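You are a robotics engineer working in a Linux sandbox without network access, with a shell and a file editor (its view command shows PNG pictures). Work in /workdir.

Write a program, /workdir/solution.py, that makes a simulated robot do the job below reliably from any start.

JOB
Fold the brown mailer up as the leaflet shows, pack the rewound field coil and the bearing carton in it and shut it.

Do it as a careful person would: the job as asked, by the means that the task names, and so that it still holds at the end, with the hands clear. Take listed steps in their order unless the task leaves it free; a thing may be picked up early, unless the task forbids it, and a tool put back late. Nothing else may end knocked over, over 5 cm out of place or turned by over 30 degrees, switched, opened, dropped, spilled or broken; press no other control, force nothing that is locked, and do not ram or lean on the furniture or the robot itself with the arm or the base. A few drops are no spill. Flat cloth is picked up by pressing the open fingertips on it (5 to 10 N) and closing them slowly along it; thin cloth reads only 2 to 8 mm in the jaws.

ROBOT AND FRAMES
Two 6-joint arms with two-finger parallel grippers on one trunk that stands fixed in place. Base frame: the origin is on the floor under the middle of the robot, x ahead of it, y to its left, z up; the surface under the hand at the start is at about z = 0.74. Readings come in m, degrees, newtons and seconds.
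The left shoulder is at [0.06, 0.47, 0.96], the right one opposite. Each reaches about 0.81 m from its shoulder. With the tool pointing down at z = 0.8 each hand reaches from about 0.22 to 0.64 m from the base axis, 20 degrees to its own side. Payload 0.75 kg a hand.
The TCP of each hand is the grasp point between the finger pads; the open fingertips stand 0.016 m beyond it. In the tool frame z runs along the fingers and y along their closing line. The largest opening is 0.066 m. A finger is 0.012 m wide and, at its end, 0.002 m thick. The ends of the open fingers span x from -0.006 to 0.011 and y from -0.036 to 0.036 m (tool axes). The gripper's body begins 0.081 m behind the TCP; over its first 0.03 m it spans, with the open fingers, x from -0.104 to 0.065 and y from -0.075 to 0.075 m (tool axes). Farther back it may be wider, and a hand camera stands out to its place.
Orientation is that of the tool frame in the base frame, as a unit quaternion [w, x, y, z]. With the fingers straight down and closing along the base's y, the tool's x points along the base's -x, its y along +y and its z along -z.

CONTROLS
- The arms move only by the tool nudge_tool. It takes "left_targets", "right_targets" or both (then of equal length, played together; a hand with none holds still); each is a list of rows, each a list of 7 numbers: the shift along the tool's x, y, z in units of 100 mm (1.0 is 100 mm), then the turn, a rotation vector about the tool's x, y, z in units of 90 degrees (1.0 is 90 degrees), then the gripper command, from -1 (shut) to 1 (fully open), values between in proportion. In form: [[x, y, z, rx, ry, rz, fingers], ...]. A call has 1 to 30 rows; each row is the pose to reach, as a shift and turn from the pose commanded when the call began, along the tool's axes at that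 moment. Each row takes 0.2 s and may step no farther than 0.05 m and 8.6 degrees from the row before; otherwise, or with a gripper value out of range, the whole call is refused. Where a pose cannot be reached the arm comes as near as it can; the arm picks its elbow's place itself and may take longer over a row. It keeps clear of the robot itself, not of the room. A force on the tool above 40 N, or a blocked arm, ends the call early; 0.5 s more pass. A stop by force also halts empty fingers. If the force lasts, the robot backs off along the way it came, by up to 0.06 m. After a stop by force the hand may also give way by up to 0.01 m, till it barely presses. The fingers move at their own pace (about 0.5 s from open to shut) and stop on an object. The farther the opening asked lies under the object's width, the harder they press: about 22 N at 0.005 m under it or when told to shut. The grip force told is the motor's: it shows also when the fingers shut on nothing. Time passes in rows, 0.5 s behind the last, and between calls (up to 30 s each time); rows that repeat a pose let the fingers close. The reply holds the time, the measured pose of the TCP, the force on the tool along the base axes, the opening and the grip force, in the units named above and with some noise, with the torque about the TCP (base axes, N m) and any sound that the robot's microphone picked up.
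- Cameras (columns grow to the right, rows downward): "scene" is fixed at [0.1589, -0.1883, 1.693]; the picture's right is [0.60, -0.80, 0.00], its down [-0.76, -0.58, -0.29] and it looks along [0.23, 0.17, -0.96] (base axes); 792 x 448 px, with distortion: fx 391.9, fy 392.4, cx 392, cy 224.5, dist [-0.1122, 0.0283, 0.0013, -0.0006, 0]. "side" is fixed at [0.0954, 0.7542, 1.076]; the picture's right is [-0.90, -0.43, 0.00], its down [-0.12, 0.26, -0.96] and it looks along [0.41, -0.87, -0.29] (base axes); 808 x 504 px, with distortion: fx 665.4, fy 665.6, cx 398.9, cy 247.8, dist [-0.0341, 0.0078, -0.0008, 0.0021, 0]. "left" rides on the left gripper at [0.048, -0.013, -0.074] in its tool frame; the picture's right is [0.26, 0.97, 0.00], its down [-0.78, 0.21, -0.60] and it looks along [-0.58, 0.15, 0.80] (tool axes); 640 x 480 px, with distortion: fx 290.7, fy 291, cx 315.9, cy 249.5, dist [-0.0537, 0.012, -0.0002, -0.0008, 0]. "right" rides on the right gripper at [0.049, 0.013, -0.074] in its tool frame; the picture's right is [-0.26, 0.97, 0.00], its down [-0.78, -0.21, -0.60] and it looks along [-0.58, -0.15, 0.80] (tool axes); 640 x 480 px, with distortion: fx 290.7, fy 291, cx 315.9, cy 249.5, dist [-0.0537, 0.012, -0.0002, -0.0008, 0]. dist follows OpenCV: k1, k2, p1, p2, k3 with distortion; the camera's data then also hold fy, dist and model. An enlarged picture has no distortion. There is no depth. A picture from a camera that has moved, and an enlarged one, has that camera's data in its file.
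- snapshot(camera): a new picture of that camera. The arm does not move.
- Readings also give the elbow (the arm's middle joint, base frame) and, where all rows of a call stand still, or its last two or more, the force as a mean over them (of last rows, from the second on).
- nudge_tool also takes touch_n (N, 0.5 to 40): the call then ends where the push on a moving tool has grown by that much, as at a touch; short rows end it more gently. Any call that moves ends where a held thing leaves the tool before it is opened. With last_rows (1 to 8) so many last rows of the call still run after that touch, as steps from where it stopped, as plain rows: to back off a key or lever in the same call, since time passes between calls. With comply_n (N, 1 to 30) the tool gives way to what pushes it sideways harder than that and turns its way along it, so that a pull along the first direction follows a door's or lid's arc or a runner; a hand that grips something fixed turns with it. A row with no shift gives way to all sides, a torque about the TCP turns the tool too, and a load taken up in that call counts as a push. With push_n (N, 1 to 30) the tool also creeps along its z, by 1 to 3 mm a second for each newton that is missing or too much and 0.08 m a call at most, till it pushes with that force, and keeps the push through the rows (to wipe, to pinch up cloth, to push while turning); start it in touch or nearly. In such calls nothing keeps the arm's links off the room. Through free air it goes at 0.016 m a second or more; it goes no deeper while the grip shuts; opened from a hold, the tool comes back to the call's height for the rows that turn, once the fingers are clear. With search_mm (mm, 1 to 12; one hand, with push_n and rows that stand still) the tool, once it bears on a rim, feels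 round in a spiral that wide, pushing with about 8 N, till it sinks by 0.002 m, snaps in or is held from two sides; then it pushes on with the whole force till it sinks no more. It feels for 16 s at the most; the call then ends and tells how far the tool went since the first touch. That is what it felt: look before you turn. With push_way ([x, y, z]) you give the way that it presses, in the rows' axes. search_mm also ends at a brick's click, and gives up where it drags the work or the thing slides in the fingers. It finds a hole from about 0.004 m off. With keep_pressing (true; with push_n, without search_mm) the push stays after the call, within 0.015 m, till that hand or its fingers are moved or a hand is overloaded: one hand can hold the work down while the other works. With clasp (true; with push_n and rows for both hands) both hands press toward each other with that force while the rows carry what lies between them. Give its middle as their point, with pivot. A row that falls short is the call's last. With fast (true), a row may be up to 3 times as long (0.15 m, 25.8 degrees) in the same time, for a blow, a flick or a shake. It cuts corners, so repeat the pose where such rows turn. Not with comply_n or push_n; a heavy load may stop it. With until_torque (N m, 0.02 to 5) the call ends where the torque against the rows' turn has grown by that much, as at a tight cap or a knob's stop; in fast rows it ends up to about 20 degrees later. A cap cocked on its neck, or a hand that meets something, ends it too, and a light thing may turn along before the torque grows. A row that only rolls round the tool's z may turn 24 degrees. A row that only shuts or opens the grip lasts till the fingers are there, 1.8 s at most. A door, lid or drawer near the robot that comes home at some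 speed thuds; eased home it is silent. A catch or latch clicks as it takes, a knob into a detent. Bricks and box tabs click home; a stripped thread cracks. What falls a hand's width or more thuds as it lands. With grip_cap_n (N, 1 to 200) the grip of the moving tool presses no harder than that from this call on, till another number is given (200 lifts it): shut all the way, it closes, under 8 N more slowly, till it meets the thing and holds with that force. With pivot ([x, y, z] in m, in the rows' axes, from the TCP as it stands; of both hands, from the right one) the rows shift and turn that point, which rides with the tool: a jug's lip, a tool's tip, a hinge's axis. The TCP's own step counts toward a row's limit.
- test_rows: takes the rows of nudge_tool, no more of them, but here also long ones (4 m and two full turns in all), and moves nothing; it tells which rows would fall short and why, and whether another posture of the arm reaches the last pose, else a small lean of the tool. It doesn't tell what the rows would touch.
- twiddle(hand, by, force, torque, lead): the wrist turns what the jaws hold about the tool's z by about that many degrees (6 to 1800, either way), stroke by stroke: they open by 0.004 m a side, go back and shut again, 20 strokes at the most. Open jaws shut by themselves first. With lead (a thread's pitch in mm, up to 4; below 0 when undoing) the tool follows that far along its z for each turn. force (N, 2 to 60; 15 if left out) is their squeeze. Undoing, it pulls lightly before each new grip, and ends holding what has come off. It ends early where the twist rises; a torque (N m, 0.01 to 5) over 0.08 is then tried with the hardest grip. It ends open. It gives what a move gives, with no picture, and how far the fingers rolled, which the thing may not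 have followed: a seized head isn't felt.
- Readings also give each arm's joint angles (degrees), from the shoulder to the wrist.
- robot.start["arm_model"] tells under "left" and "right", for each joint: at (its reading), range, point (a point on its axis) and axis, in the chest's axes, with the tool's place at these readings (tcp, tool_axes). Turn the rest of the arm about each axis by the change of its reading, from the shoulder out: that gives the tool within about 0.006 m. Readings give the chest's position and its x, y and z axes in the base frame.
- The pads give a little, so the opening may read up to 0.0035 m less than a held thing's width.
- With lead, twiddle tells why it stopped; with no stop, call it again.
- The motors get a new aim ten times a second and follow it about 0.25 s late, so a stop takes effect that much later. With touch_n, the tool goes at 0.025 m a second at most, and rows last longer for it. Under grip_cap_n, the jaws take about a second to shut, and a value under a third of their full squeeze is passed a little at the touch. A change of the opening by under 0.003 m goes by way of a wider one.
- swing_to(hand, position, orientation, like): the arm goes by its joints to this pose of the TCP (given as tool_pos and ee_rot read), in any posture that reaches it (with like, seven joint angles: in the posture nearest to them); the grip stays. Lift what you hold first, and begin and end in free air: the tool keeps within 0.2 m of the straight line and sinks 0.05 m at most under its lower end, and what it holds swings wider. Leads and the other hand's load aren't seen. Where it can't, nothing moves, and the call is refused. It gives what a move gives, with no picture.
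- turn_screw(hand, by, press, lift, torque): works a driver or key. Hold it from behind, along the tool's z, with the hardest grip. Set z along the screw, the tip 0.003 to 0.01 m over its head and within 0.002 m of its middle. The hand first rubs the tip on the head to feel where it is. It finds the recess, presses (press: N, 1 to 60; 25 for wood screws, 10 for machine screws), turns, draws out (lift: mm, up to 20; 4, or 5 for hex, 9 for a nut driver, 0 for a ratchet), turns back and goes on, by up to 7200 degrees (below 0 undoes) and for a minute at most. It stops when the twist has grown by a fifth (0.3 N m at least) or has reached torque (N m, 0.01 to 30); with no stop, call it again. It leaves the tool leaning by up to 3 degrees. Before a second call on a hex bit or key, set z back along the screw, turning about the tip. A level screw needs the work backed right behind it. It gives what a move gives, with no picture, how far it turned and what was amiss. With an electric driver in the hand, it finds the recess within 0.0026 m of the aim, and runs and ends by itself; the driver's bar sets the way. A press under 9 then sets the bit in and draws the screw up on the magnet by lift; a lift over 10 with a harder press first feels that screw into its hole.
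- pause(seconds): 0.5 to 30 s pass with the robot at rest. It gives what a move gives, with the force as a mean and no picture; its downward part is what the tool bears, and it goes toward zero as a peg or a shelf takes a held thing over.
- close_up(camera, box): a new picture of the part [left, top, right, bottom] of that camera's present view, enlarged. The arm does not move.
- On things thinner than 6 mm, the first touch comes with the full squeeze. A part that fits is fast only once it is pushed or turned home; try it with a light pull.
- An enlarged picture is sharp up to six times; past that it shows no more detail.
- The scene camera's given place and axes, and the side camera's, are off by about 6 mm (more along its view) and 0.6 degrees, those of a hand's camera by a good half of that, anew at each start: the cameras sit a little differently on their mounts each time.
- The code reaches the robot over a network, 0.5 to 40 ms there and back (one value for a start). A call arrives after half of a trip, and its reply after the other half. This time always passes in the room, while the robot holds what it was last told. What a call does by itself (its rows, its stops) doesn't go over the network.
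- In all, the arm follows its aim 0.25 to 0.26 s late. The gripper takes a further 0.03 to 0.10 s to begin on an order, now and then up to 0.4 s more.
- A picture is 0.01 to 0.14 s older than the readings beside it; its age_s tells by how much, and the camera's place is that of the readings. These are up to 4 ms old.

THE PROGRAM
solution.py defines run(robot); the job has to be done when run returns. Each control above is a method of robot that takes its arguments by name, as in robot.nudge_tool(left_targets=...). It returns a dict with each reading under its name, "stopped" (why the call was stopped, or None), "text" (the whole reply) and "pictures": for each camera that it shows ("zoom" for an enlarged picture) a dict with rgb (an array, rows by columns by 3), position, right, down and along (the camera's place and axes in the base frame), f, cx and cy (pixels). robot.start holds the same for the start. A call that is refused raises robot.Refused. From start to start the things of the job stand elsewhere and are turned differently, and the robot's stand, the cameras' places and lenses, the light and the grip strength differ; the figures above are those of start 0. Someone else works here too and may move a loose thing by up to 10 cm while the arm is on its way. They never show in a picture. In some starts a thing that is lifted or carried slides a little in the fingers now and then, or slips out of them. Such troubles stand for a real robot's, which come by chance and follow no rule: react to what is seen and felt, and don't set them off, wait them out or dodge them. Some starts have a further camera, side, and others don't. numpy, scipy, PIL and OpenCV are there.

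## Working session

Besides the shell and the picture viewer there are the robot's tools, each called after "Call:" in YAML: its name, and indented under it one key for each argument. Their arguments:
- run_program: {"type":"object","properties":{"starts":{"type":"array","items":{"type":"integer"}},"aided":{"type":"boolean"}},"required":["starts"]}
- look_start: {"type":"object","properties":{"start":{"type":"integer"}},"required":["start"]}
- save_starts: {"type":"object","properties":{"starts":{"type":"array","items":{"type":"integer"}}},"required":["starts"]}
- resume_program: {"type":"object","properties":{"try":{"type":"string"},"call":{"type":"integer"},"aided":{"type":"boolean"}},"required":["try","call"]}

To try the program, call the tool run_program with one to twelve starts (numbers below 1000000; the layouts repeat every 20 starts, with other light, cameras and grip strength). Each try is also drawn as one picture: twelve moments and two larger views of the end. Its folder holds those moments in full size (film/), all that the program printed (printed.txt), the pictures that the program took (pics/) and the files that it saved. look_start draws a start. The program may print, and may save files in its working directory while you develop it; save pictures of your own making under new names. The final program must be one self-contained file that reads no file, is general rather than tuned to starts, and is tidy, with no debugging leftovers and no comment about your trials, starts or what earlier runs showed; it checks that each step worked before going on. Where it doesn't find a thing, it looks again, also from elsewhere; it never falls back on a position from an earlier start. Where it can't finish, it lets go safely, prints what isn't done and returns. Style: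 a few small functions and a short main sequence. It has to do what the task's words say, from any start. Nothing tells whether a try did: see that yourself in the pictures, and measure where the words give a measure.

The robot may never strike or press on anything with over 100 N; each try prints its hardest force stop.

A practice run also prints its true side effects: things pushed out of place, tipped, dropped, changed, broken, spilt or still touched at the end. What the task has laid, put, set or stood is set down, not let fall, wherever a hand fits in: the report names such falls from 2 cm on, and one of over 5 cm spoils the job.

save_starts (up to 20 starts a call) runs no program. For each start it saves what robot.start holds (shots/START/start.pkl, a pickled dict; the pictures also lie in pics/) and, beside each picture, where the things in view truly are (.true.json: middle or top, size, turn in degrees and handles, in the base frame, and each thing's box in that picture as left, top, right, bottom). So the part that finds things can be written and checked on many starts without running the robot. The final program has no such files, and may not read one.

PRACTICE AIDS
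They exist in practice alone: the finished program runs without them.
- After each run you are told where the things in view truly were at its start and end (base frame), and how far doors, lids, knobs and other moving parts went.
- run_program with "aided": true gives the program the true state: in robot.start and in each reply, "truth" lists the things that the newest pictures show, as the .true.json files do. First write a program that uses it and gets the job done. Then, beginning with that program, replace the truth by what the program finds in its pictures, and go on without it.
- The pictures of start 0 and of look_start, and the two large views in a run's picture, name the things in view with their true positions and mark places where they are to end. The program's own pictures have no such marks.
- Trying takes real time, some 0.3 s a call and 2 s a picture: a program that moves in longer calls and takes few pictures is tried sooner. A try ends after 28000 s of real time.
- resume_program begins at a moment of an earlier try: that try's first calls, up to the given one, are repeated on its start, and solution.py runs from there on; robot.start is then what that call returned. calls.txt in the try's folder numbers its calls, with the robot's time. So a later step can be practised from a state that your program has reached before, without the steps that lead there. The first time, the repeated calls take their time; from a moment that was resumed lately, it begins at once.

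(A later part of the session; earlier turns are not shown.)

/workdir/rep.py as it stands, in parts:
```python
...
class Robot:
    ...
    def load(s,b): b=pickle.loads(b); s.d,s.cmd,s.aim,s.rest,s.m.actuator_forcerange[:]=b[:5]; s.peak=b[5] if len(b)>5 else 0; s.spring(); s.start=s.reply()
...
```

```bash
cd /workdir && cat src/d_ops.py
```

```text
# ---------------------------------------------------------------- moves

FRICTION = .45


def home(arm):
    """Beside the mailer, with the hand's camera looking at it."""
    return Pose(np.array([350, 20 + 250 * arm.side, 900.]), about(Z, 90 * arm.side) @ np.diag([1, -1, -1]), OPEN)


def lookout(arm):
    """High on the robot's side of the mailer, from where the camera sees into it and up to its tuck."""
    return Pose(np.array([250, 42 + 140 * arm.side, 1020.]), about(Z, 125 * arm.side) @ about(Y, 20) @ np.diag([1, -1, -1]), OPEN)


def shifted(pose, arm, shift):
    """A pose moved by a shift that is given for the left side."""
    return pose._replace(place=pose.place + np.multiply(shift, [1, arm.side, 1]))


def retire(rig, *arms):
    rig.swing({arm: home(arm) for arm in arms})
    rig.trail.clear()


def views_from(rig, shift):
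    """Pictures from two places with each hand."""
    views = []
    for place in home, lookout:
        if views or any(shift):
            rig.swing({arm: shifted(place(arm), arm, shift) for arm in rig.arms})
        views += [snapshot(rig, arm) for arm in rig.arms]
    retire(rig, *rig.arms)
    return views


def look(rig, box):
    """See how the mailer lies and is folded, and where the things are; failing that, look farther afield from elsewhere."""
    for shift, enough in ((0, 0, 0), .55), ((50, 30, 40), .5), ((-30, 50, 60), .43):
        with suppress(Trouble):
            views = views_from(rig, shift)
            if fitted(views, box, [(0, 0)] + [(80, 0), (-80, 0), (0, 90), (0, -90)] * any(shift), enough):
                box.expected = {}
                for thing in box.things if box.folds["lid"] < 20 else ():
                    located(views, thing)
                return
    raise Trouble("the mailer is not to be seen")


def seek(rig, thing):
    """Look for a thing from more places."""
    for shift in (-90, 130, 80), (130, 130, 80), (130, 0, 120), (-90, -40, 120):
        rig.swing({arm: shifted(home(arm), arm, shift) for arm in rig.arms})
        if located([snapshot(rig, arm) for arm in rig.arms], thing):
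            break
    retire(rig, *rig.arms)
    if thing.place is None:
        raise Trouble(f"the {thing.name} is not to be seen")


def spot(rig, thing, arm):
    if not located([snapshot(rig, arm)], thing):
        raise Trouble(f"the {thing.name} has gone")


def approach(rig, box, arm, pose, flipped=False):
    """Swing a hand toward the mailer; if the other hand is idle, it then makes sure that the mailer has stayed put."""
    rig.swing({arm: pose}, [arm] * flipped)
    other = rig.arms[arm is rig.left]
    idle = not any(other in paths for paths in rig.trail)
    if idle and snapshot(rig, other).match(box) < .75 * box.matches[other.name]:
        raise Trouble("the mailer has moved")


def back_off(rig, arm, *shifts, grip=None):
    """Stop pressing and go through shifts given for the left side."""
    p, R, g, _ = arm.aim()
    rig.move(arm, *[Pose(p + np.multiply(shift, [1, arm.side, 1]), R, g if grip is None else grip)
                    for shift in ((0, 0, 0), *shifts)], grip_cap_n=200)


def withdraw(rig):
    """Take the hands back along the way that they came, without pressing."""
    for paths in [paths for paths in rig.trail[::-1] if all(paths.values())]:
        with suppress(Trouble):
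            rig.play({arm: [(q, grip, np.zeros(6)) for q, grip in rows[::-1]] for arm, rows in paths.items()}, grip_cap_n=200)
    for _ in range(3):
        with suppress(Trouble):
            return retire(rig, *rig.arms)


def moment(length, angle, rest=0):
    """The moment (N mm) with which a crease resists at an angle."""
    return .92 * length * np.clip((angle - rest) / (13 + .75 * max(rest, 0)), 0, 1)


def hold(rig, box, arm, place, roll, lean, pitch=0, force=(0, 0, -14), above=90, grip=0, yaw=0):
    """Press the card on the table with the closed fingertips."""
    def at(height, force=(0, 0, 0)):
        return box.pose(arm, (*place, CARD + 5 * sin(lean) + height), roll, lean, pitch, grip, force=force, yaw=yaw)
    approach(rig, box, arm, at(above))
    rig.move(arm, at(7), free=True)
    rig.move(arm, at(2), at(0, (0, 0, -6)), rest=True)
    rig.press(arm, at(0, force).load)


def station(box, heading):
    """Where the mailer is worked on. While it is flat, it has room to be farther from the robot only if it lies aslant."""
    x = 349 if box.folds["back"] > 70 else np.interp(heading, [-40, -22, -8, -2], [358, 330, 330, 335])
    return np.array([x, np.interp(heading, [-40, -22], [58, 42]), TABLE])


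def course(box, heading):
    """Put the mailer, step by step, at the places on its way to the station."""
    start, off = box.heading, box.origin - station(box, box.heading)
    for t in np.linspace(0, 1, 2 + int(np.linalg.norm(off) / 10 + abs(heading - start) / 3))[1:]:
        box.heading = start + (heading - start) * t
        box.origin = station(box, box.heading) + off * (1 - t)
        yield


def drag(rig, box, heading):
    """Slide the blank over the table under the fingertips of both hands."""
    turned = 15 if np.linalg.norm(box.origin - station(box, box.heading)) > 70 else 30
    heading = np.clip(heading, box.heading - turned, box.heading + turned)
    middle = (box.heading + heading) / 2
    spots = {arm: (np.clip(340 - box.origin[0] + 130 * arm.side * sin(middle), -26, 26), 130) for arm in rig.arms}

    def at(arm, height, press=0):
        place = (*spots[arm], CARD + 1 + height)
        pitch = np.interp(box.pose(arm, place, 0).place[0], [260, 460], [-12, 15])
        return box.pose(arm, place, 180, 15, pitch, force=-press * Z, yaw=-arm.side * box.heading)
    rig.swing({arm: at(arm, 60) for arm in rig.arms})
    rig.play({arm: arm.line([at(arm, 8)], 30) for arm in rig.arms}, free=True)
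    rig.play({arm: arm.line([at(arm, 0, 6)], 4) for arm in rig.arms}, rest=True)
    poses = {arm: [at(arm, 0, 6)] for arm in rig.arms}
    for _ in course(box, heading):
        for arm, path in poses.items():
            pose = at(arm, 0, 6)
            pull = FRICTION * 6 * unit((pose.place - path[-1].place) * [1, 1, 0])
            path.append(pose._replace(load=pose.load + np.r_[pull, np.cross(pose.axes @ TIP, pull)]))
    rig.play({arm: arm.line(path, 30) for arm, path in poses.items()})
    rig.play({arm: arm.line([at(arm, 0), at(arm, 3), at(arm, 60)], 30) for arm in rig.arms})
    retire(rig, *rig.arms)


def start_front(rig, box):
    """Tip up the flat front wall: one finger stands on its crease, the other bears on its notch.

    The outer finger closes while it hovers just over the table, and is then seated on the table
    to get hold of the whole edge.
    """
    arm = rig.left

    def at(tilt, press=0, height=0, grip=0):
        width = grip or arm.opening
        pose = box.pose(arm, (width / 2 - 81, 0, CARD + height), 90, 0, -tilt, width, 1, -press * Z)
        couple = moment(180, tilt + 3) if tilt > 0 else -press * 30
        return pose._replace(grip=grip, load=pose.load + np.r_[0, 0, 0, about(Z, box.heading) @ Y * couple * (press > 0)])
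    box.expect(front=13)
    approach(rig, box, arm, at(-2.1, 0, 50, OPEN))
    rig.reach(arm, at(-2.1, 0, 25, OPEN), at(-2.1, 0, 6, OPEN), step=12, within=1.4)
    rig.move(arm, at(-2.1, 10, 3, OPEN), at(-2.1, 10, 0, OPEN), rest=True)
    rig.jaws(arm, 0, grip_cap_n=4)
    tilt = 3
    with suppress(Trouble):  # the wall may be up far enough even so
        rig.move(arm, at(-3.6, 20), rest=True)
        rig.move(arm, at(0, 20), at(tilt, 19), grip_cap_n=12)
        held = arm.opening
        while tilt < 29 and 45 < arm.opening < held + 2.5:
            tilt += 13
            rig.move(arm, *[at(angle, 15 - angle / 20) for angle in np.linspace(tilt - 13, tilt, 6)[1:]])
        rig.wait(8)
    rig.move(arm, at(tilt, 0, 1.5))
    rig.move(arm, *[at(tilt, 0, 2, min(arm.opening + 7, OPEN))] * 2, grip_cap_n=200)
    back_off(rig, arm, (0, 0, 8), (15, 0, 80))
    retire(rig, arm)


def fold_front(rig, box):
    """Push the front wall up and far over, so that it springs back to upright."""
    left, right, start = rig.left, rig.right, box.folds["front"]
    depth = min(63 * sin(start) - 3.5, 10)

    def at(angle, spring=0, away=(0, 0, 0)):
        along, out = np.array([-cos(angle), 0, sin(angle)]), np.array([-sin(angle), 0, -cos(angle)])
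        tip = np.array([-56.5, 30, 1.5]) + 63 * along + 1.5 * out - depth * (Z if angle < 90 else along)
        slope = np.interp(angle, [10, 45, 90, 150], [25, 15, -20, -65])
        force = np.array([cos(slope), 0, sin(slope)]) * spring / np.interp(angle, [90, 100], [63, 63 - depth]) / sin(angle + slope)
        return box.pose(left, tip + away, 90, np.interp(angle, [30, 100], [10, 22]), 3, OPEN, -1, force)
    for arm in rig.arms:
        box.expect(arm, front=87, front_ear=-11)
    hold(rig, box, right, (32, 25), 270, 30, force=(-1, 0, -14), yaw=box.heading)
    rig.swing({left: at(start, 0, (-7, 20, 60))})
    rig.reach(left, at(start, 0, (-7, 0, 15)), at(start, 0, (-7, 0, 0)), step=15, within=1.5)
    for part in np.array_split(np.linspace(start, 147, 28), 7):
        rig.move(left, *[at(a, moment(180, a + 3, start)) for a in part])
    rig.wait(12)
    rig.move(left, *[at(a, moment(180, a, 88)) for a in np.linspace(140, 80, 8)], at(80, 0, (-6, 20, 40)))
    back_off(rig, right, (0, 30, 90))
    retire(rig, left, right)


def pinch_front(rig, box, arm, v, roll, lean, upright=86):
    """Take the front wall by its top, coming from the robot's side, and set it upright; returns the hand's pose."""
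    def at(angle, *away):
        place, _ = box.spot(arm, (-106, v, 1.5), {"front": angle})
        return box.pose(arm, place + away, roll, lean, 90 - angle, 50)
    start = np.clip(box.folds["front"], 76, 100)
    approach(rig, box, arm, at(start, -30, 150 - v, 60))
    rig.reach(arm, at(start, -30, 0, 30), at(start, -6, 0, 22), at(start, 0, 0, 0), within=2.5)
    rig.jaws(arm, 0)
    if arm.opening < 1.5:
        raise Trouble("the fingers missed the front wall")
    return at(upright, 0, 0, 0)._replace(grip=0)


def let_go(rig, arm):
    back_off(rig, arm)
    rig.jaws(arm, 40)
    back_off(rig, arm, (0, 0, 22), (-30, 0, 30), (-30, 130, 60))


def slide(rig, box, heading):
    """Take the mailer by its front wall, and bring it to the station."""
    arm = rig.left
    held = pinch_front(rig, box, arm, 18, 270, 12)
    start, turned, poses = box.origin, box.heading, []
    for _ in course(box, heading):
        R = about(Z, box.heading - turned)
        poses.append(Pose(box.origin + R @ (held.place - start) + Z, R @ held.axes, 0))
    rig.move(arm, *poses)
    let_go(rig, arm)
    retire(rig, arm)


def behind_lid(box, arm, angle, radius, lean, skew, grip, spring=0, away=(0, 0, 0)):
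    """The hand lies across the lid's edge, with one fingertip on its outer face."""
    along, out = np.array([cos(angle), 0, sin(angle)]), np.array([sin(angle), 0, -cos(angle)])
    return box.pose(arm, [56.5, 70, 0] + radius * along + away, 180, lean, angle + 3, grip, 1, -out * spring / radius, skew)


def start_back(rig, box):
    """Get a finger under the lid, and push the back wall upright."""
    left, right = rig.left, rig.right

    def at(angle, rest=None, away=(0, 0, 0)):
        lean, skew, grip = (np.interp(angle, [5, 25, 45, 65], row) for row in ([60, 78, 88, 92], [0, 5, 10, 10], [OPEN, OPEN, 46, 46]))
        return behind_lid(box, right, angle, 90, lean, skew, grip, 0 if rest is None else moment(180, angle, rest), away)
    box.expect(back=57)
    approach(rig, box, right, at(5, away=(0, 100, 80)), flipped=True)
    rig.move(right, at(5, away=(0, 80, 20)), free=True)
    held = pinch_front(rig, box, left, -50, 90, 12)
    rig.move(left, *[box.tipped(held, (51, 224, 0), (-232, 164, 0), a) for a in (6, 13)])
    rig.move(right, at(5, away=(0, 45, 8)), at(5), step=20)
    rig.move(left, *[box.tipped(held, (51, 224, 0), (-232, 164, 0), a) for a in (6, 2)])
    let_go(rig, left)
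    hold(rig, box, left, (-18, -30), -40, 15, 10, above=95)
    rig.move(right, *[at(a, 0) for a in np.linspace(10, 102, 20)])
    rig.wait(5)
    rig.move(right, *[at(a, 55) for a in np.linspace(96, 50, 7)], at(50, away=(0, 100, 10)))
    back_off(rig, left, (0, 10, 20), (-10, 110, 100))
    retire(rig, left, right)


def fold_back(rig, box):
    """Push the back wall far over, holding the mailer by its left side, clear of the lid's way."""
    left, right, start = rig.left, rig.right, box.folds["back"]

    def at(angle, rest=None, away=(0, 0, 0)):
        lean, skew = np.interp(angle, [55, 90, 148], [98, 104, 130]), np.interp(angle, [90, 135], [20, 0])
        spring = 0 if rest is None else moment(180, angle, rest) + np.interp(angle, [136, 150], [0, 300])
        return behind_lid(box, right, angle, np.interp(angle, [65, 130, 150], [86, 68, 64]), lean, skew, 46, spring, away)
    for arm in rig.arms:
        box.expect(arm, back=89, back_ear=-14)
    hold(rig, box, left, (0, 180), 270, 20, grip=OPEN)
    rig.swing({right: at(start - 12, away=(0, 110, 50))}, [right])
    rig.move(right, at(start - 12, away=(0, 80, 10)), at(start - 10), free=True)
    for part in np.array_split(np.linspace(start, 150, 20), 4):
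        rig.move(right, *[at(a, start) for a in part])
    rig.wait(24)
    rig.move(right, *[at(a, 88) for a in np.linspace(144, 78, 10)], at(78, away=(0, 100, 15)))
    back_off(rig, left, (0, 0, 90))
    retire(rig, left, right)


def fold_ears(rig, box, arm, holder):
    """Sweep one side's ears far inward, so that they spring back in line with the floor's edge."""
    box.expect(arm, front_ear=89, back_ear=89, front=79, back=77)
    hold(rig, box, holder, (-15, 25), 0, 15, 10, above=95)
    for wall, way, low, *hand in (("back", 1, 20, (90, 90, 97, 100), (48, 48, 52, 55), (-38, -22, 12, 22)),
                                  ("front", -1, 38, (90, 75, 50, 50), (43, 44, 45, 45), (0, 0, -3, -20))):
        start = box.fold(arm, wall + " ear")

        def at(angle, rest=None, away=(0, 0, 0)):
            height = np.interp(angle, [30, 75, 148], [low, 38, 27]) if rest != 88 else 17 + angle / 15
            place, inward = box.spot(arm, (way * (56.5 + height), 131, -3), {wall: 88, wall + " ear": angle})
            roll, lean, yaw = (np.interp(angle, [0, 35, 85, 135], row) for row in hand)
            return box.pose(arm, place + away, roll, lean, force=inward * (0 if rest is None else moment(50, angle, rest) / 41), yaw=yaw)
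        if start < 78:
            rig.swing({arm: at(start - 22, away=(0, 45, 80))}, [arm])
            rig.move(arm, at(start - 22, away=(0, 40, 30)), at(start - 22, away=(0, 20, 5)), at(start - 18), free=True)
            for part in np.array_split(np.linspace(start, 148, 20), 3):
                rig.move(arm, *[at(a, start) for a in part])
            rig.wait(10)
            rig.move(arm, *[at(a, 88) for a in np.linspace(140, 72, 7)], at(72, away=(0, 55, 25)))
    back_off(rig, holder, (0, 10, 20), (-10, 110, 100))
    retire(rig, arm, holder)


def square_back(rig, box, arm):
    """Push the lid from behind till the back wall's ears stand on the floor, out of the side wall's way."""
    def at(u, v=116, z=140):
        return box.pose(arm, (u, v, z), 90, 10, -5)
    behind = box.spot(arm, (196, 116, -22), {"lid": box.folds["lid"]})[0][0]
    rig.swing({arm: at(behind, 190, 170)})
    rig.move(arm, at(behind, 160), at(behind), free=True)
    rig.move(arm, at(50), at(68), step=4)
    rig.move(arm, at(85), at(85, 200, 170))


def on_inner_wall(box, arm, outer, bend, off=0):
    """A spot on the inner wall's outer face, and the force that holds the creases there."""
    place, inward = box.spot(arm, (-12, 208, -off), {"outer": outer, "top": bend, "inner": bend})
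    return place, inward * moment(108, bend) / 47


def bear_down(rig, arm, held):
    rig.move(arm, held, rest=True)
    rig.press(arm, np.r_[-12 * Z, 0, 0, 0])


def start_side(rig, box, arm, holder):
    """Tip the mailer, get a finger under one side, and curl that side up."""
    def at(outer, push=1, away=(0, 0, 0)):
        place, force = on_inner_wall(box, arm, outer, np.interp(outer, [0, 45, 75, 90], [0, 12, 30, 42]))
        place = place + np.interp(outer, [24, 40], [1, 0]) * np.array([0, -4, -8]) + away
        return box.pose(arm, place, 0, np.interp(outer, [30, 80], [55, 42]), 3, np.interp(outer, [45, 85], [OPEN, 45]), -1, push * force)
    box.expect(arm, outer=46, top=35, inner=7)
    held = pinch_front(rig, box, holder, 50, 270, 25)
    rig.swing({arm: at(24, 0, (0, 75, 50))}, [arm])
    rig.move(arm, at(24, 0, (0, 75, 5)), free=True)
    tilted = box.tipped(held, (51, -224 * arm.side, 0), (arm.side, .6, 0), 12.5)
    rig.move(holder, tilted)
    rig.move(arm, at(24, 0), step=20)
    bear_down(rig, holder, held)
    for part in np.array_split(np.linspace(26, 96, 18), 3):
        rig.move(arm, *[at(a) for a in part])
    rig.move(arm, *[at(a, 0) for a in np.linspace(84, 42, 7)], at(42, 0, (0, 45, 20)), at(42, 0, (0, 60, 70)))
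    let_go(rig, holder)
    retire(rig, arm, holder)


def fold_side(rig, box, arm, holder):
    """Roll the inner wall over the ears, and squeeze it against the outer wall till its tabs are home.

    The inner finger starts by the crease and slides toward the edge, which draws the outer wall
    upright; the outer finger then backs that wall."""
    def at(v, z, lean, grip, force=(0, 0)):
        return box.pose(arm, (-12, v, z), 0, lean, 8, grip, 1, (0, *force))

    def rolling(angle):
        radius = np.interp(angle, [0, 70], [24, 46])
        v, z = 85.5 - radius * cos(angle), 67 - radius * sin(angle)
        grip = 95 - v + np.interp(angle, [0, 15, 70, 90], [4, 2, 1, -2])
        return at(v, z, np.interp(angle, [0, 45], [8, 0]), grip, (0, -2 * cos(angle)))

    def astride(lean, grip, v=90):
        return box.pose(arm, (-12, v, 12), 0, lean, 8, grip)
    clicks = rig.clicks
    box.expect(arm, outer=46, top=40, inner=55)
    bear_down(rig, holder, pinch_front(rig, box, holder, 50, 270, 25, 90))
    square_back(rig, box, arm)
    rig.swing({arm: at(188, 140, 10, OPEN)})
    rig.move(arm, at(182, 70, 10, OPEN), free=True)
    rig.move(arm, at(140, 74, 14, OPEN, (-1, 0)), at(100, 78, 19, OPEN, (-1.5, 0)), at(60, 78, 19, OPEN, (-2, -1)),
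             at(46, 76, 19, 56, (-2, -1)), at(57, 69, 14, 42, (-1, -2)), step=12)
    for part in np.array_split(np.linspace(5, 78, 10), 3):
        rig.move(arm, *map(rolling, part))
    rig.move(arm, astride(-5, 28, 83))
    for _ in range(3):
        rig.move(arm, astride(-3, 20, 85), astride(0, 10, 88), astride(4, 0), astride(6, 0))
        rig.jaws(arm, 0)
        if arm.opening < 13:
            break
    for lean in 0, -5, -9, 0:
        rig.move(arm, astride(lean, 0))
    back_off(rig, arm, grip=30)
    rig.jaws(arm, 30)
    back_off(rig, arm, (0, 0, 80))
    rig.move(arm, at(88, 76, 0, 0), free=True)
    for z, press in (67, 5), (66, 12), (65, 17):
        rig.move(arm, at(88, z, 0, 0, (0, -press)))
    if rig.clicks > clicks:
        box.expect(arm, outer=90, top=90, inner=90)
    back_off(rig, arm, (0, 0, 40))
    let_go(rig, holder)
    retire(rig, arm, holder)
```

```bash
cd /workdir && cat src/x_main.py src/e_close.py
```

```text
# ---------------------------------------------------------------- the job

def copper(view):
    return (view.brown > .17) & (view.yellow > .2 * view.brown)


def blue(view):
    return view.brown + view.yellow < -.12


def contents():
    return [Thing("rewound field coil", (62, 46, 17), 16, copper), Thing("bearing carton", (50, 50, 17), 0, blue)]


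def raise_front(rig, box):
    (fold_front if box.folds["front"] > 6 else start_front)(rig, box)


def raise_back(rig, box):
    (fold_back if box.folds["back"] > 40 else start_back)(rig, box)


def close_ears(rig, box, arm, holder):
    """A back wall that has sunk is raised again first: with an ear in, it cannot be folded past upright."""
    if box.folds["back"] < 70 and max(box.fold(side, "back ear") for side in rig.arms) < 45:
        raise_back(rig, box)
    else:
        fold_ears(rig, box, arm, holder)


def close_side(rig, box, arm, holder):
    (fold_side if box.fold(arm, "outer") > 25 else start_side)(rig, box, arm, holder)


def steps(rig, box):
    """The leaflet's steps: what is to be done, the test that it is, and the move with its arguments."""
    def past(angle, *parts):
        return lambda: all(box.folds[part] > angle for part in parts)

    def packed(thing):
        return lambda: box.holds(thing)
    sides = rig.arms, rig.arms[::-1]
    return [("fold the front wall up", past(70, "front"), raise_front),
            ("fold the back wall up", past(74, "back"), raise_back),
            *[(f"fold the {arm.name} ears in", past(78, arm.name + " front ear", arm.name + " back ear"), close_ears, arm, holder)
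              for arm, holder in sides],
            *[(f"roll the {arm.name} wall in", past(80, arm.name + " outer"), close_side, arm, holder)
              for arm, holder in sides],
            *[(f"pack the {thing.name}", packed(thing), pack, thing) for thing in box.things],
            ("fold the tuck", past(45, "tuck"), crease_tuck, rig.right, rig.left),
            *[(f"fold the {arm.name} wing", past(82, arm.name + " wing"), fold_wing, arm, holder) for arm, holder in sides],
            ("shut the lid", past(85, "lid"), shut_lid)]


def attempt(rig, box, move, *arguments):
    """Make a move and look at what came of it."""
    try:
        move(rig, box, *arguments)
    except Trouble:
        withdraw(rig)
    look(rig, box)


def settle(rig, box, slack):
    """Bring the mailer to where both hands can reach all of it."""
    flat = box.folds["front"] < 60 and box.folds["back"] < 40
    heading = -40 if flat else 0 if box.folds["back"] > 70 else -2
    for _ in range(7):
        off = np.r_[(box.origin - station(box, heading))[:2], box.heading - heading]
        if (abs(off) < np.array([9, 18, 4.5]) * slack).all() or box.folds["lid"] > 20:
            return
        attempt(rig, box, drag if flat else slide, heading)


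def see_to(rig, box, name, done, move, *arguments):
    """Try a step till it is seen to be done."""
    for slack in (1, 1, .6, .6, .6, .6):
        if done():
            return
        settle(rig, box, slack)
        attempt(rig, box, move, *arguments)
    if not done():
        raise Trouble(f"could not {name}")


def get_bearings(rig, box):
    for _ in range(3):
        try:
            if calibrate(rig, box):
                retire(rig, *rig.arms)
                return look(rig, box)
        except Trouble:
            withdraw(rig)
    raise Trouble("the flat mailer is not to be seen")


def run(robot):
    rig, box = Rig(robot), Mailer((340, 40, TABLE), 0, contents())
    to_do = steps(rig, box)
    try:
        get_bearings(rig, box)
        while to_do:
            see_to(rig, box, *to_do[0])
            del to_do[0]
    except Trouble as trouble:
        withdraw(rig)
        print(f"Given up: {trouble}. Not done: {', '.join(name for name, *_ in to_do)}.")


def grasp(arm, box, thing):
    """The pose that takes a thing across its width, with the hand clear of all else and its body over the table's middle."""
    others = np.vstack([carried(stacked(box), RIM_PANEL, RIM), *[other.corners() for other in box.things if other is not thing]])
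    found = []
    for bearing in thing.yaw + np.arange(0, 360, 360 / thing.sides):
        R = about(Z, bearing) @ about(Y, -16) @ np.diag([1, -1, -1])
        pose = Pose(thing.place + 5 * Z - R @ TIP, R, OPEN)
        body = pose.place + np.array([(-104, 0, -130), (65, 0, -60), (0, 76, -80), (0, -76, -80)]) @ R.T
        x, y, z = ((others - pose.place) @ R).T
        met = np.where(z < -55, (abs(x + 20) < 90) & (abs(y) < 82), (abs(x) < 18 - z / 4) & (abs(y) < 46 - z / 2.5))
        with suppress(Trouble):
            twist = abs(arm.joints(raised(pose, 40), np.eye(6)[4] * 999)[5])
            found.append((max(abs(body[:, 0] - 420).max(), 150) + 30 * met.sum() + 200 * (twist > rad(165)), bearing, pose))
    if not found:
        raise Trouble(f"the {thing.name} is out of reach")
    return min(found)[-1]


def raised(pose, height):
    return pose._replace(place=pose.place + height * Z)


def pick(rig, box, arm, thing):
    """Close in on a thing, looking at it on the way, and lift it."""
    rig.swing({arm: raised(grasp(arm, box, thing), 120)})
    spot(rig, thing, arm)
    there, before = grasp(arm, box, thing), thing.place
    rig.swing({arm: raised(there, 80)})
    rig.reach(arm, raised(there, 40), raised(there, 24), within=1.5)
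    spot(rig, thing, arm)
    if np.linalg.norm(thing.place - before) > 7:
        raise Trouble(f"the {thing.name} has moved")
    there = there._replace(place=there.place + thing.place - before)
    rig.move(arm, raised(there, 22), there, step=12)
    rig.jaws(arm, 0)
    rig.move(arm, raised(there, 90)._replace(grip=0), step=25)


def pack(rig, box, thing):
    """Carry a thing from the table to a free place in the mailer, and set it down there."""
    if thing.place is None:
        seek(rig, thing)
    if box.holds(thing):
        return
    arm = rig.right
    v = 28 if any(box.holds(other) and box.local(arm, other.place - box.origin)[1] < 0 for other in box.things) else -28

    def at(height, aside=0, grip=0):
        return box.pose(arm, (8, v + aside, CARD + 5 + 3 * (v < 0) + height), 0, 7 * (v < 0), 16, grip)
    pick(rig, box, arm, thing)
    approach(rig, box, arm, at(95, 270 - v))
    if arm.opening > 12:
        rig.reach(arm, at(85), within=2.5)
    if arm.opening > 12:
        rig.move(arm, at(10), at(-1), step=15)
        loose = min(arm.opening + 8, OPEN)
        rig.jaws(arm, loose)
        rig.move(arm, at(30, grip=loose), at(100, grip=loose), step=30)
    rig.move(arm, at(130, 150 - v, arm.grip))
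    retire(rig, arm)


def hold_front(rig, box, arm):
    """Pin the mailer down by its front wall, with the hand's body clear of the tuck and the wing."""
    v, lean = (18, 12) if box.fold(arm, "wing") > 30 else (56, 25)
    bear_down(rig, arm, pinch_front(rig, box, arm, v, 270, lean))


def crease_tuck(rig, box, arm, holder):
    """Take the tuck by its edge and bend it, only so far that it will still press on the front wall."""
    def at(tuck, grip=0, away=(0, 0, 0)):
        place, _ = box.spot(arm, (260, 66, 1.5), {"tuck": tuck})
        return box.pose(arm, place + away, 180, 90, box.folds["back"] + box.folds["lid"] + tuck, grip, skew=20)
    start = box.folds["tuck"]
    box.expect(tuck=56)
    hold_front(rig, box, holder)
    rig.swing({arm: at(start, 50, (0, 110, 0))}, [arm])
    rig.reach(arm, at(start, 50, (0, 40, 0)), at(start, 50), within=2.5)
    rig.jaws(arm, 0)
    rig.move(arm, *map(at, np.linspace(start, 118, 9)), *map(at, np.linspace(104, 60, 4)))
    rig.jaws(arm, 40)
    rig.move(arm, at(60, 40, (0, 110, 0)))
    let_go(rig, holder)
    retire(rig, arm, holder)


def fold_wing(rig, box, arm, holder):
    """Sweep a wing round with one finger and squeeze it on the lid, so that it springs back to square."""
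    start = box.fold(arm, "wing")

    def at(wing, push=1, away=(0, 0, 0), slack=0):
        yielded, overlap = np.interp(wing - start, [0, 15, 45, 95], [0, 1, 1, 0]), np.interp(wing, [90, 115], [18, 14])
        folds = {"back": box.folds["back"] + 2 * yielded, "lid": box.folds["lid"] + 5 * yielded}
        edge, inward = box.spot(arm, (181, 136, 0), folds | {"wing": wing})
        _, face = box.spot(arm, (181, 136, 0), folds | {"wing": max(wing, 45)})
        grip = min(80 * cos(wing / 2) + np.interp(wing, [90, 115], [14, 5]) + slack, OPEN)
        force = push * inward * moment(100, wing, start) / 40 * np.interp(wing, [45, 95, 115], [.6, 1, 0])
        return box.pose(arm, edge - overlap * np.cross(face, Z) - slack * X / 2 + away, 90, 75, sum(folds.values()) - 90, grip, -1,
                        force, yaw=np.interp(wing, [40, 105, 180], [20, -35, 0]))
    box.expect(arm, wing=97)
    hold_front(rig, box, holder)
    rig.swing({arm: at(start, 0, (20, 70, 20), 10)}, [arm])
    rig.move(arm, at(start, 0, (18, 30, 0), 10), at(start, 0, (12, 0, 0), 10), free=True)
    for part in np.array_split(np.linspace(start, 170, 20), 7):
        rig.move(arm, *map(at, part))
    rig.move(arm, at(170, 0, (0, 0, 1.5), -12), at(170, 0, slack=-12))
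    if arm is rig.right:  # folded a little farther, this wing leaves room for a finger behind the tuck
        rig.wait(1.5)
    rig.move(arm, *[at(a, 0, slack=10) for a in np.linspace(160, 90, 7)], at(90, 0, (0, 110, 30), 10))
    let_go(rig, holder)
    retire(rig, arm, holder)


def on_lid(box, arm, lid, press=2, away=(0, 0, 0)):
    place, inward = box.spot(arm, (178, 0, 0), {"back": 90, "lid": lid})
    return box.pose(arm, place + away, 90, 12, force=press * (inward - Z) / 2)


def lead_tuck(rig, box):
    """One hand takes the tuck by its edge and leads it in behind the front wall, while the other holds the lid down."""
    left, right, (back, lid0, tuck0) = rig.left, rig.right, (box.folds[part] for part in ("back", "lid", "tuck"))

    def on_tuck(lid, tuck, grip=0, aside=0, force=(0, 0, 0)):
        folds = {"back": min(back + abs(lid - lid0) / 2, 90), "lid": lid, "tuck": tuck}
        place, _ = box.spot(right, (270, 69.5 + aside, 1.5), folds)
        return box.pose(right, place, 180, 90, sum(folds.values()), grip, force=force, skew=-22)

    def both(*stages):
        rig.steer({right: [on_tuck(lid, tuck, force=np.array([1.8, 0, .8]) * (tuck - 65) / 50) for lid, tuck in stages],
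                   left: [on_lid(box, left, lid + (tuck - 65) / 20, 1 + (tuck - 65) / 16) for lid, tuck in stages]}, step=20)
    approach(rig, box, right, on_tuck(lid0, tuck0, 36, 120), flipped=True)
    rig.reach(right, on_tuck(lid0, tuck0, 36, 45), on_tuck(lid0, tuck0, 36), within=2)
    rig.jaws(right, 0)
    if right.opening < 1.5:
        raise Trouble("the fingers missed the tuck")
    rig.move(right, *[on_tuck(lid, tuck0, force=(-.5, 0, -2.5)) for lid in np.linspace(lid0, max(lid0, 25), 5)[1:]], step=8)
    rig.steer({right: [on_tuck(lid, 64, force=(0, 0, -1.5)) for lid in np.linspace(max(lid0, 25), 50, 4)[1:]]})
    box.origin[:2] += (right.actual().place - right.aim().place)[:2]
    rig.swing({left: on_lid(box, left, 50, 0, (10, 80, 70))})
    rig.reach(left, on_lid(box, left, 50, 0, (8, 0, 35)), on_lid(box, left, 50, 0, (4, 0, 7)), within=2)
    rig.move(left, on_lid(box, left, 50), step=4)
    both(*[(50, tuck) for tuck in (73, 80, 87, 94)])
    both((50, 100), (51, 106), (52, 112))
    both((56, 112), (60, 112), (63, 110))
    rig.move(right, on_tuck(63, 102))
    rig.jaws(right, 8)
    rig.steer({left: [on_lid(box, left, 66)]})
    rig.move(right, on_tuck(63, 102, 8, 30), raised(on_tuck(63, 102, 8, 120), 40))


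def shut_lid(rig, box):
    """Lead the tuck in, unless it is in already, and press the lid home."""
    arm, start = rig.left, box.folds["lid"]
    for side in rig.arms:
        box.expect(side, back=90, lid=91, tuck=88, wing=92)
    if start < 64:
        lead_tuck(rig, box)
    else:
        approach(rig, box, arm, on_lid(box, arm, start, 0, (10, 80, 70)))
        rig.reach(arm, on_lid(box, arm, start, 0, (4, 0, 20)), within=2)
    rig.steer({arm: [on_lid(box, arm, max(lid, start), 3) for lid in (75, 83)]}, step=4)
    rig.move(arm, on_lid(box, arm, 92, 8), step=4)
    rig.wait(15)
    back_off(rig, arm, (0, 0, 8))
    back_off(rig, arm, (0, 0, 80))
    retire(rig, *rig.arms)
```

```bash
cd /workdir && cat src/a_arm.py
```

```text
"""Fold the brown mailer, pack the field coil and the bearing carton in it, and shut it.

Lengths are in mm. The mailer's frame has its origin under the middle of the floor panel, u toward
the lid, v to the left and z up. Moves are written for the left hand and mirrored for the right.
"""
from collections import namedtuple
from contextlib import suppress
from functools import cached_property

import cv2
import numpy as np
from scipy.ndimage import map_coordinates
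from scipy.optimize import least_squares
from scipy.spatial.transform import Rotation

rad = np.radians
X, Y, Z = np.eye(3)


class Trouble(Exception):
    """A step that could not be done."""


def turn(vector):
    return cv2.Rodrigues(np.array(vector, float))[0]


def rotvec(matrix):
    return Rotation.from_matrix(matrix).as_rotvec()


def about(axis, degrees):
    return turn(np.multiply(axis, rad(degrees)))


def cos(degrees):
    return np.cos(rad(degrees))


def sin(degrees):
    return np.sin(rad(degrees))


# ---------------------------------------------------------------- arms

UPPER_ARM, FOREARM, HAND = np.array([59.55, 0, 300]), 300, 199.8
LIMITS = rad([[-175, -104, 18, -175, -105, -175], [175, 70, 178, 175, 126, 175]])
STIFFNESS = 1000 * np.array([43, 265, 227, 10.4, 60, 10.4])
TIP = np.array([2.5, 0, 15.6])
OPEN = 66
TABLE = 740
MIDDLE = np.array([350, 0, 850])

# A tool's place and axes, the jaws' opening, and the force and torque that the tool is to exert there.
Pose = namedtuple("Pose", "place axes grip load", defaults=[np.zeros(6)])


def chain(side, q):
    """The tool's place and axes, and each joint's place and axis."""
    shoulder = np.array([60, 470 * side, 960])
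    waist = turn(Z * q[0])
    upper = waist @ turn(Y * q[1])
    fore = upper @ turn(Y * q[2])
    rolled = fore @ turn(Z * q[3])
    tool = rolled @ turn(Y * q[4]) @ turn(Z * q[5])
    elbow = shoulder + upper @ UPPER_ARM
    wrist = elbow + fore[:, 2] * FOREARM
    places = np.array([shoulder, shoulder, elbow, wrist, wrist, wrist])
    axes = np.array([Z, waist[:, 1], waist[:, 1], fore[:, 2], rolled[:, 1], tool[:, 2]])
    return wrist + tool[:, 2] * HAND, tool, places, axes


def forward(side, q):
    return chain(side, q)[:2]


def jacobian(side, q):
    p, _, places, axes = chain(side, q)
    return np.vstack([np.cross(axes, p - places).T, axes.T])


def inverse(side, p, R, near):
    """The joint angles for a pose; of the wrist's two postures, the one nearer to `near`."""
    w = p - R[:, 2] * HAND - [60, 470 * side, 960]
    upper, kink = np.linalg.norm(UPPER_ARM), np.arctan2(UPPER_ARM[0], UPPER_ARM[2])
    bend = np.arccos(np.clip((w @ w - upper ** 2 - FOREARM ** 2) / (2 * upper * FOREARM), -1, 1))
    waist = np.arctan2(w[1], w[0])
    lift = np.arctan2(np.hypot(*w[:2]), w[2]) - np.arctan2(FOREARM * np.sin(bend), upper + FOREARM * np.cos(bend))
    W = (turn(Z * waist) @ turn(Y * (lift + bend))).T @ R
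    postures = [np.array([waist, lift - kink, bend + kink, np.arctan2(s * W[1, 2], s * W[0, 2]),
                          s * np.arccos(np.clip(W[2, 2], -1, 1)), np.arctan2(s * W[2, 1], -s * W[2, 0])]) for s in (1, -1)]
    for q in postures:
        q[5] += 2 * np.pi * np.round((near[5] - q[5]) / (2 * np.pi))
    return min(postures, key=lambda q: np.linalg.norm(q - near))


def gap(a, b):
    """Shift and turn that lead from pose b to pose a."""
    return np.r_[a[0] - b[0], rotvec(a[1] @ b[1].T)]


class Arm:
    """One arm, with its errors of build and a running estimate of how its soft joints trail their commands.

    The errors are the joints' zeros (6 numbers), the stand's shift (3) and tilt (2), and the
    camera's shift (3) and turn (3). The estimate holds the error of the remembered command (6 numbers), each joint's friction
    band (6) and steady lag (6), and what the arm's weight adds to lag (3) and band (2).
    """

    def __init__(self, name, reply):
        self.name, self.side = name, 1 if name == "left" else -1
        self.errors, self.way, self.grip, self.fingers = np.zeros(17), np.zeros(6), OPEN, 0
        self.state = np.r_[np.zeros(6), rad([.15, .7, .45, .25, .2, .2]), np.zeros(11)]
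        self.doubt = np.diag(rad([0] * 6 + [.06, .2, .15, .1, .1, .1, .05, .2, .15, .05, .1, .05,
                                            .5, .3, .2, .2, .2]) ** 2)
        self.read(reply)
        self.restart()

    def read(self, reply):
        q = rad(np.delete(reply[self.name + "_joint angles"], 2)) * [self.side * -1, 1, 1, self.side * -1, 1, self.side * -1]
        told = (1000 * np.array(reply[self.name + "_tool_pos"]),
                Rotation.from_quat(np.roll(reply[self.name + "_ee_rot"], -1)).as_matrix())
        weight = np.array([10] * 3 + [1000] * 3)
        self.q = q + np.linalg.lstsq(np.vstack([jacobian(self.side, q) * weight[:, None], 2000 * np.eye(6)]),
                                     np.r_[gap(told, forward(self.side, q)) * weight, np.zeros(6)], rcond=None)[0]
        self.opening = 1000 * reply[self.name + "_opening"]

    def restart(self):
        """Take up from where the arm stands, as the robot does after a stop."""
        self.goal, self.sent, self.load = self.q.copy(), forward(self.side, self.q), np.zeros(6)
        self.shift(np.zeros(3))

    def shift(self, miss):
        """Put a miss down to the remembered command, which is in doubt from then on."""
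        self.sent = self.sent[0] + miss, self.sent[1]
        self.doubt[:6], self.doubt[:, :6] = 0, 0
        self.doubt[:6, :6] = np.diag([4] * 3 + [.01] * 3) ** 2

    def lag_terms(self, q, way):
        p, R, places, axes = chain(self.side, q)
        lever = -np.cross(axes, p - 120 * R[:, 2] - places)[:, 2] / [1, 500, 300, 1, 80, 1]
        weight = np.zeros((6, 5))
        weight[[1, 2, 4], [0, 1, 2]] = lever[[1, 2, 4]]
        weight[[1, 2], [3, 4]] = way[1:3] * (1 - abs(lever[1:3]))
        return np.hstack([-np.diag(way), np.eye(6), weight])

    def command(self, q, way, load):
        """Joint command under which the arm comes to q and exerts this load there."""
        return q - self.lag_terms(q, way) @ self.state[6:] + jacobian(self.side, q).T @ load / STIFFNESS

    def learn(self, before):
        """Kalman update from a stop in free air."""
        moved = ((abs(self.q - before) > rad(.1)) | ((self.goal - self.q) * self.way > 0)) & (self.way != 0)
        here, J = forward(self.side, self.q), jacobian(self.side, self.q)
        carry = np.eye(6)
        carry[:3, 3:] = np.cross(here[0] - MIDDLE, np.eye(3))
        H = np.hstack([carry, J @ self.lag_terms(self.q, self.way)])
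        noise = J * (rad([.05, .12, .1, .12, .1, .12]) * np.where(moved, 1, 8)) ** 2 @ J.T
        self.doubt += np.diag(rad([0] * 6 + [.005] * 6 + [.01, .03, .03, .02, .02, .02] + [0] * 5) ** 2)
        gain = self.doubt @ H.T @ np.linalg.inv(H @ self.doubt @ H.T + noise + np.diag([.2] * 3 + [.001] * 3) ** 2)
        self.state += gain @ (gap(here, self.sent) - H @ self.state)
        self.doubt -= gain @ H @ self.doubt
        fix = carry @ self.state[:6]
        self.sent = self.sent[0] + fix[:3], turn(fix[3:]) @ self.sent[1]
        self.state[:6] = 0

    def stand(self):
        shoulder, tilt = np.array([60, 470 * self.side, 960]), turn(np.r_[self.errors[9:11], 0])
        return shoulder + self.errors[6:9] - tilt @ shoulder, tilt

    def tool(self, q):
        """Where the tool truly is at these joint readings."""
        (shift, tilt), (p, R) = self.stand(), forward(self.side, q + self.errors[:6])
        return shift + tilt @ p, tilt @ R

    def joints(self, pose, near):
        """The joint readings for a pose; where a joint would pass its limit, the hand leans a little instead."""
        shift, tilt = self.stand()
        q = inverse(self.side, tilt.T @ (pose[0] - shift), tilt.T @ pose[1], near) - self.errors[:6]
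        for _ in range(4):
            over = q - np.clip(q, *LIMITS)
            if not over.any():
                break
            rows = np.vstack([np.diag([1] * 3 + [20] * 3) @ jacobian(self.side, q), np.diag(1e4 * (over != 0))])
            q -= np.linalg.lstsq(rows, np.r_[np.zeros(6), 1e4 * over], rcond=None)[0]
        miss = gap(self.tool(q), pose)
        if np.linalg.norm(miss[:3]) > 5 or np.linalg.norm(miss[3:]) > rad(12):
            raise Trouble(f"a place is out of the {self.name} arm's reach")
        return q

    def actual(self):
        return Pose(*self.tool(self.q), self.grip, self.load)

    def aim(self):
        return Pose(*self.tool(self.goal), self.grip, self.load)

    def line(self, poses, step):
        """Joint rows along straight lines through the poses."""
        rows, q, (p0, R0, _, f0) = [], self.goal, self.aim()
        for p, R, g, f in poses:
            w = rotvec(R0.T @ R)
            n = max(1, int(np.ceil(max(np.linalg.norm(p - p0) / step, np.linalg.norm(w) / rad(7.5)) - .01)))
            for t in np.arange(1, n + 1) / n:
                q = self.joints((p0 + (p - p0) * t, R0 @ turn(w * t)), q)
                rows.append((q, g, f0 + (f - f0) * t))
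            p0, R0, f0 = p, R, f
        return rows


class Rig:
    """Both arms: turns lists of poses into calls of the robot."""

    def __init__(self, robot):
        self.robot, self.reply, self.clicks, self.trail = robot, robot.start, 0, []
        self.arms = self.left, self.right = Arm("left", robot.start), Arm("right", robot.start)

    def take(self, reply):
        self.reply, self.clicks = reply, self.clicks + str(reply.get("heard")).count("click")
        for arm in self.arms:
            arm.read(reply)
            if reply["stopped"]:
                arm.restart()

    def nudge(self, **arguments):
        try:
            self.take(self.robot.nudge_tool(**arguments))
        except self.robot.Refused as refusal:
            for arm in self.arms:
                arm.restart()
            raise Trouble(str(refusal)) from refusal

    def send(self, plans, **options):
        """Play rows of (command, goal, way, grip, load), cut up into the steps that the robot takes."""
        rows, last = [], {arm: inverse(arm.side, *arm.sent, arm.goal) for arm in plans}
        for k in range(max(map(len, plans.values()))):
            row = {arm: plan[min(k, len(plan) - 1)] for arm, plan in plans.items()}
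            steps = [gap(forward(arm.side, row[arm][0]), forward(arm.side, last[arm])) for arm in plans]
            n = max(1, *(int(np.ceil(max(np.linalg.norm(s[:3]) / 46, np.linalg.norm(s[3:]) / rad(8.1)))) for s in steps))
            rows += [{arm: (last[arm] + (row[arm][0] - last[arm]) * j / n, *row[arm][1:]) for arm in plans}
                     for j in range(1, n + 1)]
            last = {arm: row[arm][0] for arm in plans}
        for first in range(0, len(rows), 30):
            targets = {arm.name + "_targets": [] for arm in plans}
            for arm in plans:
                p0, R0 = arm.sent
                for row in rows[first:first + 30]:
                    command, arm.goal, arm.way, arm.grip, arm.load = row[arm]
                    p, R = arm.sent = forward(arm.side, command)
                    targets[arm.name + "_targets"].append(
                        np.r_[R0.T @ (p - p0) / 100, rotvec(R0.T @ R) / rad(90), np.clip(2 * arm.grip / OPEN - 1, -1, 1)].tolist())
            self.nudge(**targets, **options)
            played = rows[first:first + 30]
            why = next((key for key in self.reply if "out of reach" in key), self.reply["stopped"])
            if why:
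                played = played[:np.argmin([sum(np.linalg.norm(row[arm][1] - arm.q) for arm in plans) for row in played])]
            self.trail.append({arm: [(row[arm][1], row[arm][3]) for row in played] for arm in plans})
            if why:
                for arm in () if self.reply["stopped"] else plans:
                    arm.restart()
                if "left the tool" not in why:
                    raise Trouble(why)
                return self.send({arm: [row[arm] for row in rows[first + len(played):]] for arm in plans}, **options)

    def play(self, paths, rest=False, free=False, **options):
        """Follow joint rows. rest: end with the joints' friction unloaded; free: the path ends in
        free air, where lag can be learned."""
        plans = {}
        for arm, rows in paths.items():
            way, mark, plans[arm] = arm.way, arm.q, []
            for q, grip, load in rows + rows[-1:] * free:
                moves = abs(q - mark) > rad(.04)
                way, mark = np.where(moves, np.sign(q - mark), way), np.where(moves, q, mark)
                plans[arm].append((arm.command(q, way, load), q, way, grip, load))
            if rest:
                plans[arm].append((arm.command(q, 0 * way, load), q, 0 * way, grip, load))
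        before = {arm: arm.q for arm in paths}
        self.send(plans, **options)
        for arm in paths:
            if free:
                arm.learn(before[arm])
            elif np.linalg.norm(arm.actual().place - arm.aim().place) > 24:
                raise Trouble(f"something is in the {arm.name} hand's way")

    def move(self, arm, *poses, step=40, **options):
        self.play({arm: arm.line(poses, step)}, **options)

    def swing(self, targets, flipped=()):
        """Go through free air by the joints, both arms at once if both are given. The arms named
        in `flipped` end with the wrist bent upward."""
        paths = {}
        for arm, pose in targets.items():
            q = arm.joints(pose, np.eye(6)[4] * (-999 if arm in flipped else 999))
            steps = jacobian(arm.side, (q + arm.goal) / 2) @ (q - arm.goal)
            n = 1 + int(max(np.linalg.norm(steps[:3]) / 42, np.linalg.norm(steps[3:]) / rad(7.4)))
            share = np.tile(np.arange(1, n + 1)[:, None] / n, 6)
            if q[4] * arm.goal[4] < 0:  # the forearm must not roll while the wrist passes through straight
                before, at, after = np.sort(np.clip((rad([-16, 0, 16]) - arm.goal[4]) / (q - arm.goal)[4], .01, .99))
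                share[:, 3] = np.interp(share[:, 3], [0, before, after, 1], [0, at, at, 1])
            paths[arm] = [(arm.goal + (q - arm.goal) * row, pose.grip, pose.load) for row in share]
        self.play(paths, free=True, grip_cap_n=200)

    def reach(self, arm, *poses, within=.8, step=40):
        """Move through free air and trim the last pose until the arm truly stands there."""
        self.move(arm, *poses, step=step, free=True)
        for _ in range(3):
            if np.linalg.norm(arm.actual()[0] - poses[-1][0]) < within:
                break
            self.move(arm, poses[-1], free=True)

    def steer(self, paths, step=6, most=14):
        """Move against the card's springs, and add to the commands till the hands are as low as they should be."""
        added = dict.fromkeys(paths, 0)
        for _ in range(5):
            self.play({arm: arm.line(poses, step) for arm, poses in paths.items()})
            high = {arm: (arm.actual().place - poses[-1].place)[2] for arm, poses in paths.items()}
            if max(map(abs, high.values())) < 2:
                return
            for arm in paths:
                added[arm] += high[arm]
                arm.shift(high[arm] * Z)
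            if max(added.values()) > most:
                raise Trouble("something is in the hand's way")
            paths = {arm: poses[-1:] for arm, poses in paths.items()}

    def press(self, arm, load):
        """Exert another load where the arm stands."""
        self.send({arm: [(arm.command(arm.goal, np.zeros(6), load), arm.goal, np.zeros(6), arm.grip, load)]})

    def jaws(self, arm, opening, **options):
        """Move the fingers alone, and wait till they stand."""
        self.trail.append({arm: [(arm.goal, arm.grip)] * 4})
        for _ in range(4):
            before = arm.opening
            self.nudge(**{arm.name + "_targets": [[0] * 6 + [2 * opening / OPEN - 1]] * 2}, **options)
            arm.grip = opening
            if abs(arm.opening - before) < .5 or abs(arm.opening - opening) < 1:
                break

    def wait(self, seconds):
        self.take(self.robot.pause(seconds=seconds))
```

```bash
cd /workdir && for d in runs/057_* runs/056_*; do echo $d; awk '/^== front/{f=1} /^== back/{f=0} f' $d/lines.txt | grep -E " B=1[3-9][0-9]" | cut -c1-130; done; sed -n 164,169p runs/057_start24756/calls.txt | cut -c1-200
```

```text
runs/057_start14660
177 t312 R5 tip(-9,-82,41.4) e(-9.5,-0.4,-2.9) op46.0 | B=135 ro=0
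runs/057_start19141
184 t316 R5 tip(-8,-81,41.3) e(-8.6,0.3,-2.9) op46.1 | B=135
185 t318 R5 tip(-6,-85,28.0) e(0.9,0.0,11.7) op48.2 | B=142 lbe=-8 rbe=-8 at=(334,48,0,h-1,t0)
186 t342 | B=148 lbe=-28 rbe=-28 at=(333,48,0,h-1,t0)
runs/057_start20265
173 t305 R5 tip(-8,-83,40.9) e(-8.8,-1.0,-3.1) op46.1 | B=135
runs/057_start21388
runs/057_start22509
runs/057_start23633
185 t321 R5 tip(-8,-82,41.0) e(-8.3,0.2,-3.1) op46.1 | B=135
186 t322 R5 tip(-6,-85,27.8) e(1.4,-0.4,11.6) op48.4 | B=142 lbe=-8 rbe=-8 at=(340,47,0,h-1,t0)
runs/057_start24756
164 t293 R5 tip(-10,-83,40.7) e(-10.1,-1.4,-3.2) op46.5 | B=135
165 t295 R5 tip(-8,-87,28.1) e(-0.8,-1.6,11.9) op48.7 | B=142 lbe=-8 rbe=-8 at=(334,42,0,h-2,t0)
166 t299 | B=147 lbe=-24 rbe=-24 at=(333,42,0,h-2,t0) !stopped (right hand): the force on the tool passed its limit at 40 N (the r
runs/057_start25879
148 t265 R5 tip(-8,-83,41.5) e(-8.6,-1.2,-2.9) op46.5 | B=135
runs/056_start14660
176 t310 R5 tip(-9,-81,41.1) e(-9.4,0.4,-3.2) op46.6 | B=134
177 t312 R5 tip(-8,-85,27.9) e(-0.9,-0.2,11.6) op48.1 | B=142 lbe=-8 rbe=-8 at=(331,47,0,h-2,t0)
runs/056_start15782
175 t310 R5 tip(-7,-81,41.7) e(-7.9,0.6,-2.9) op46.2 | B=135
runs/056_start16904
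185 t323 R5 tip(-9,-82,41.1) e(-9.2,-0.1,-3.1) op46.1 | B=134
runs/056_start18029
164 293.1 s nudge_tool
165 294.7 s nudge_tool
166 298.6 s pause
167 302.7 s nudge_tool
168 304.1 s nudge_tool
169 310.6 s nudge_tool
```

```bash
cd /workdir && export OMP_NUM_THREADS=1 OPENBLAS_NUM_THREADS=1 && cat tmp/show.py | head -40; python3 - <<'E'
import pickle
L=pickle.load(open('runs/057_start24756/log.pkl','rb'))
print(type(L),len(L))
e=L[165] if isinstance(L,list) else None
print(type(e), e.keys() if hasattr(e,'keys') else [type(x) for x in e])
E
```

```text
import sys; sys.path.insert(0,'.')
from lib import *
ims=[]
for a in sys.argv[1:]:
    d,n=a.split(':'); k=[k for k in looks(glob.glob('runs/'+d)[0]) if k['calls'] and 0<=int(n)-max(k['calls'].values())<=2][-1]; V=views(k); b=mailer(k['before']); b.expected=k['expected']; print(fitted(V,b,[(0,0)],.55),b.matches,'\nfinal',b.state.round(),'\ntrue ',mailer(k['true']).state.round(),[round(v.match(mailer(k['true'])),2) for v in V],[round(v.match(b),2) for v in V])
    for v in V: ims.append(draw(v,b))
    for v in V:
        c=cv2.resize(v.card,None,fx=2,fy=2); ims.append(cv2.cvtColor(np.uint8((c+1)*127),cv2.COLOR_GRAY2BGR))
mont(ims,'tmp/a.png',4,400)
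<class 'list'> 588
<class 'tuple'> [<class 'int'>, <class 'str'>, <class 'dict'>, <class 'dict'>]
```

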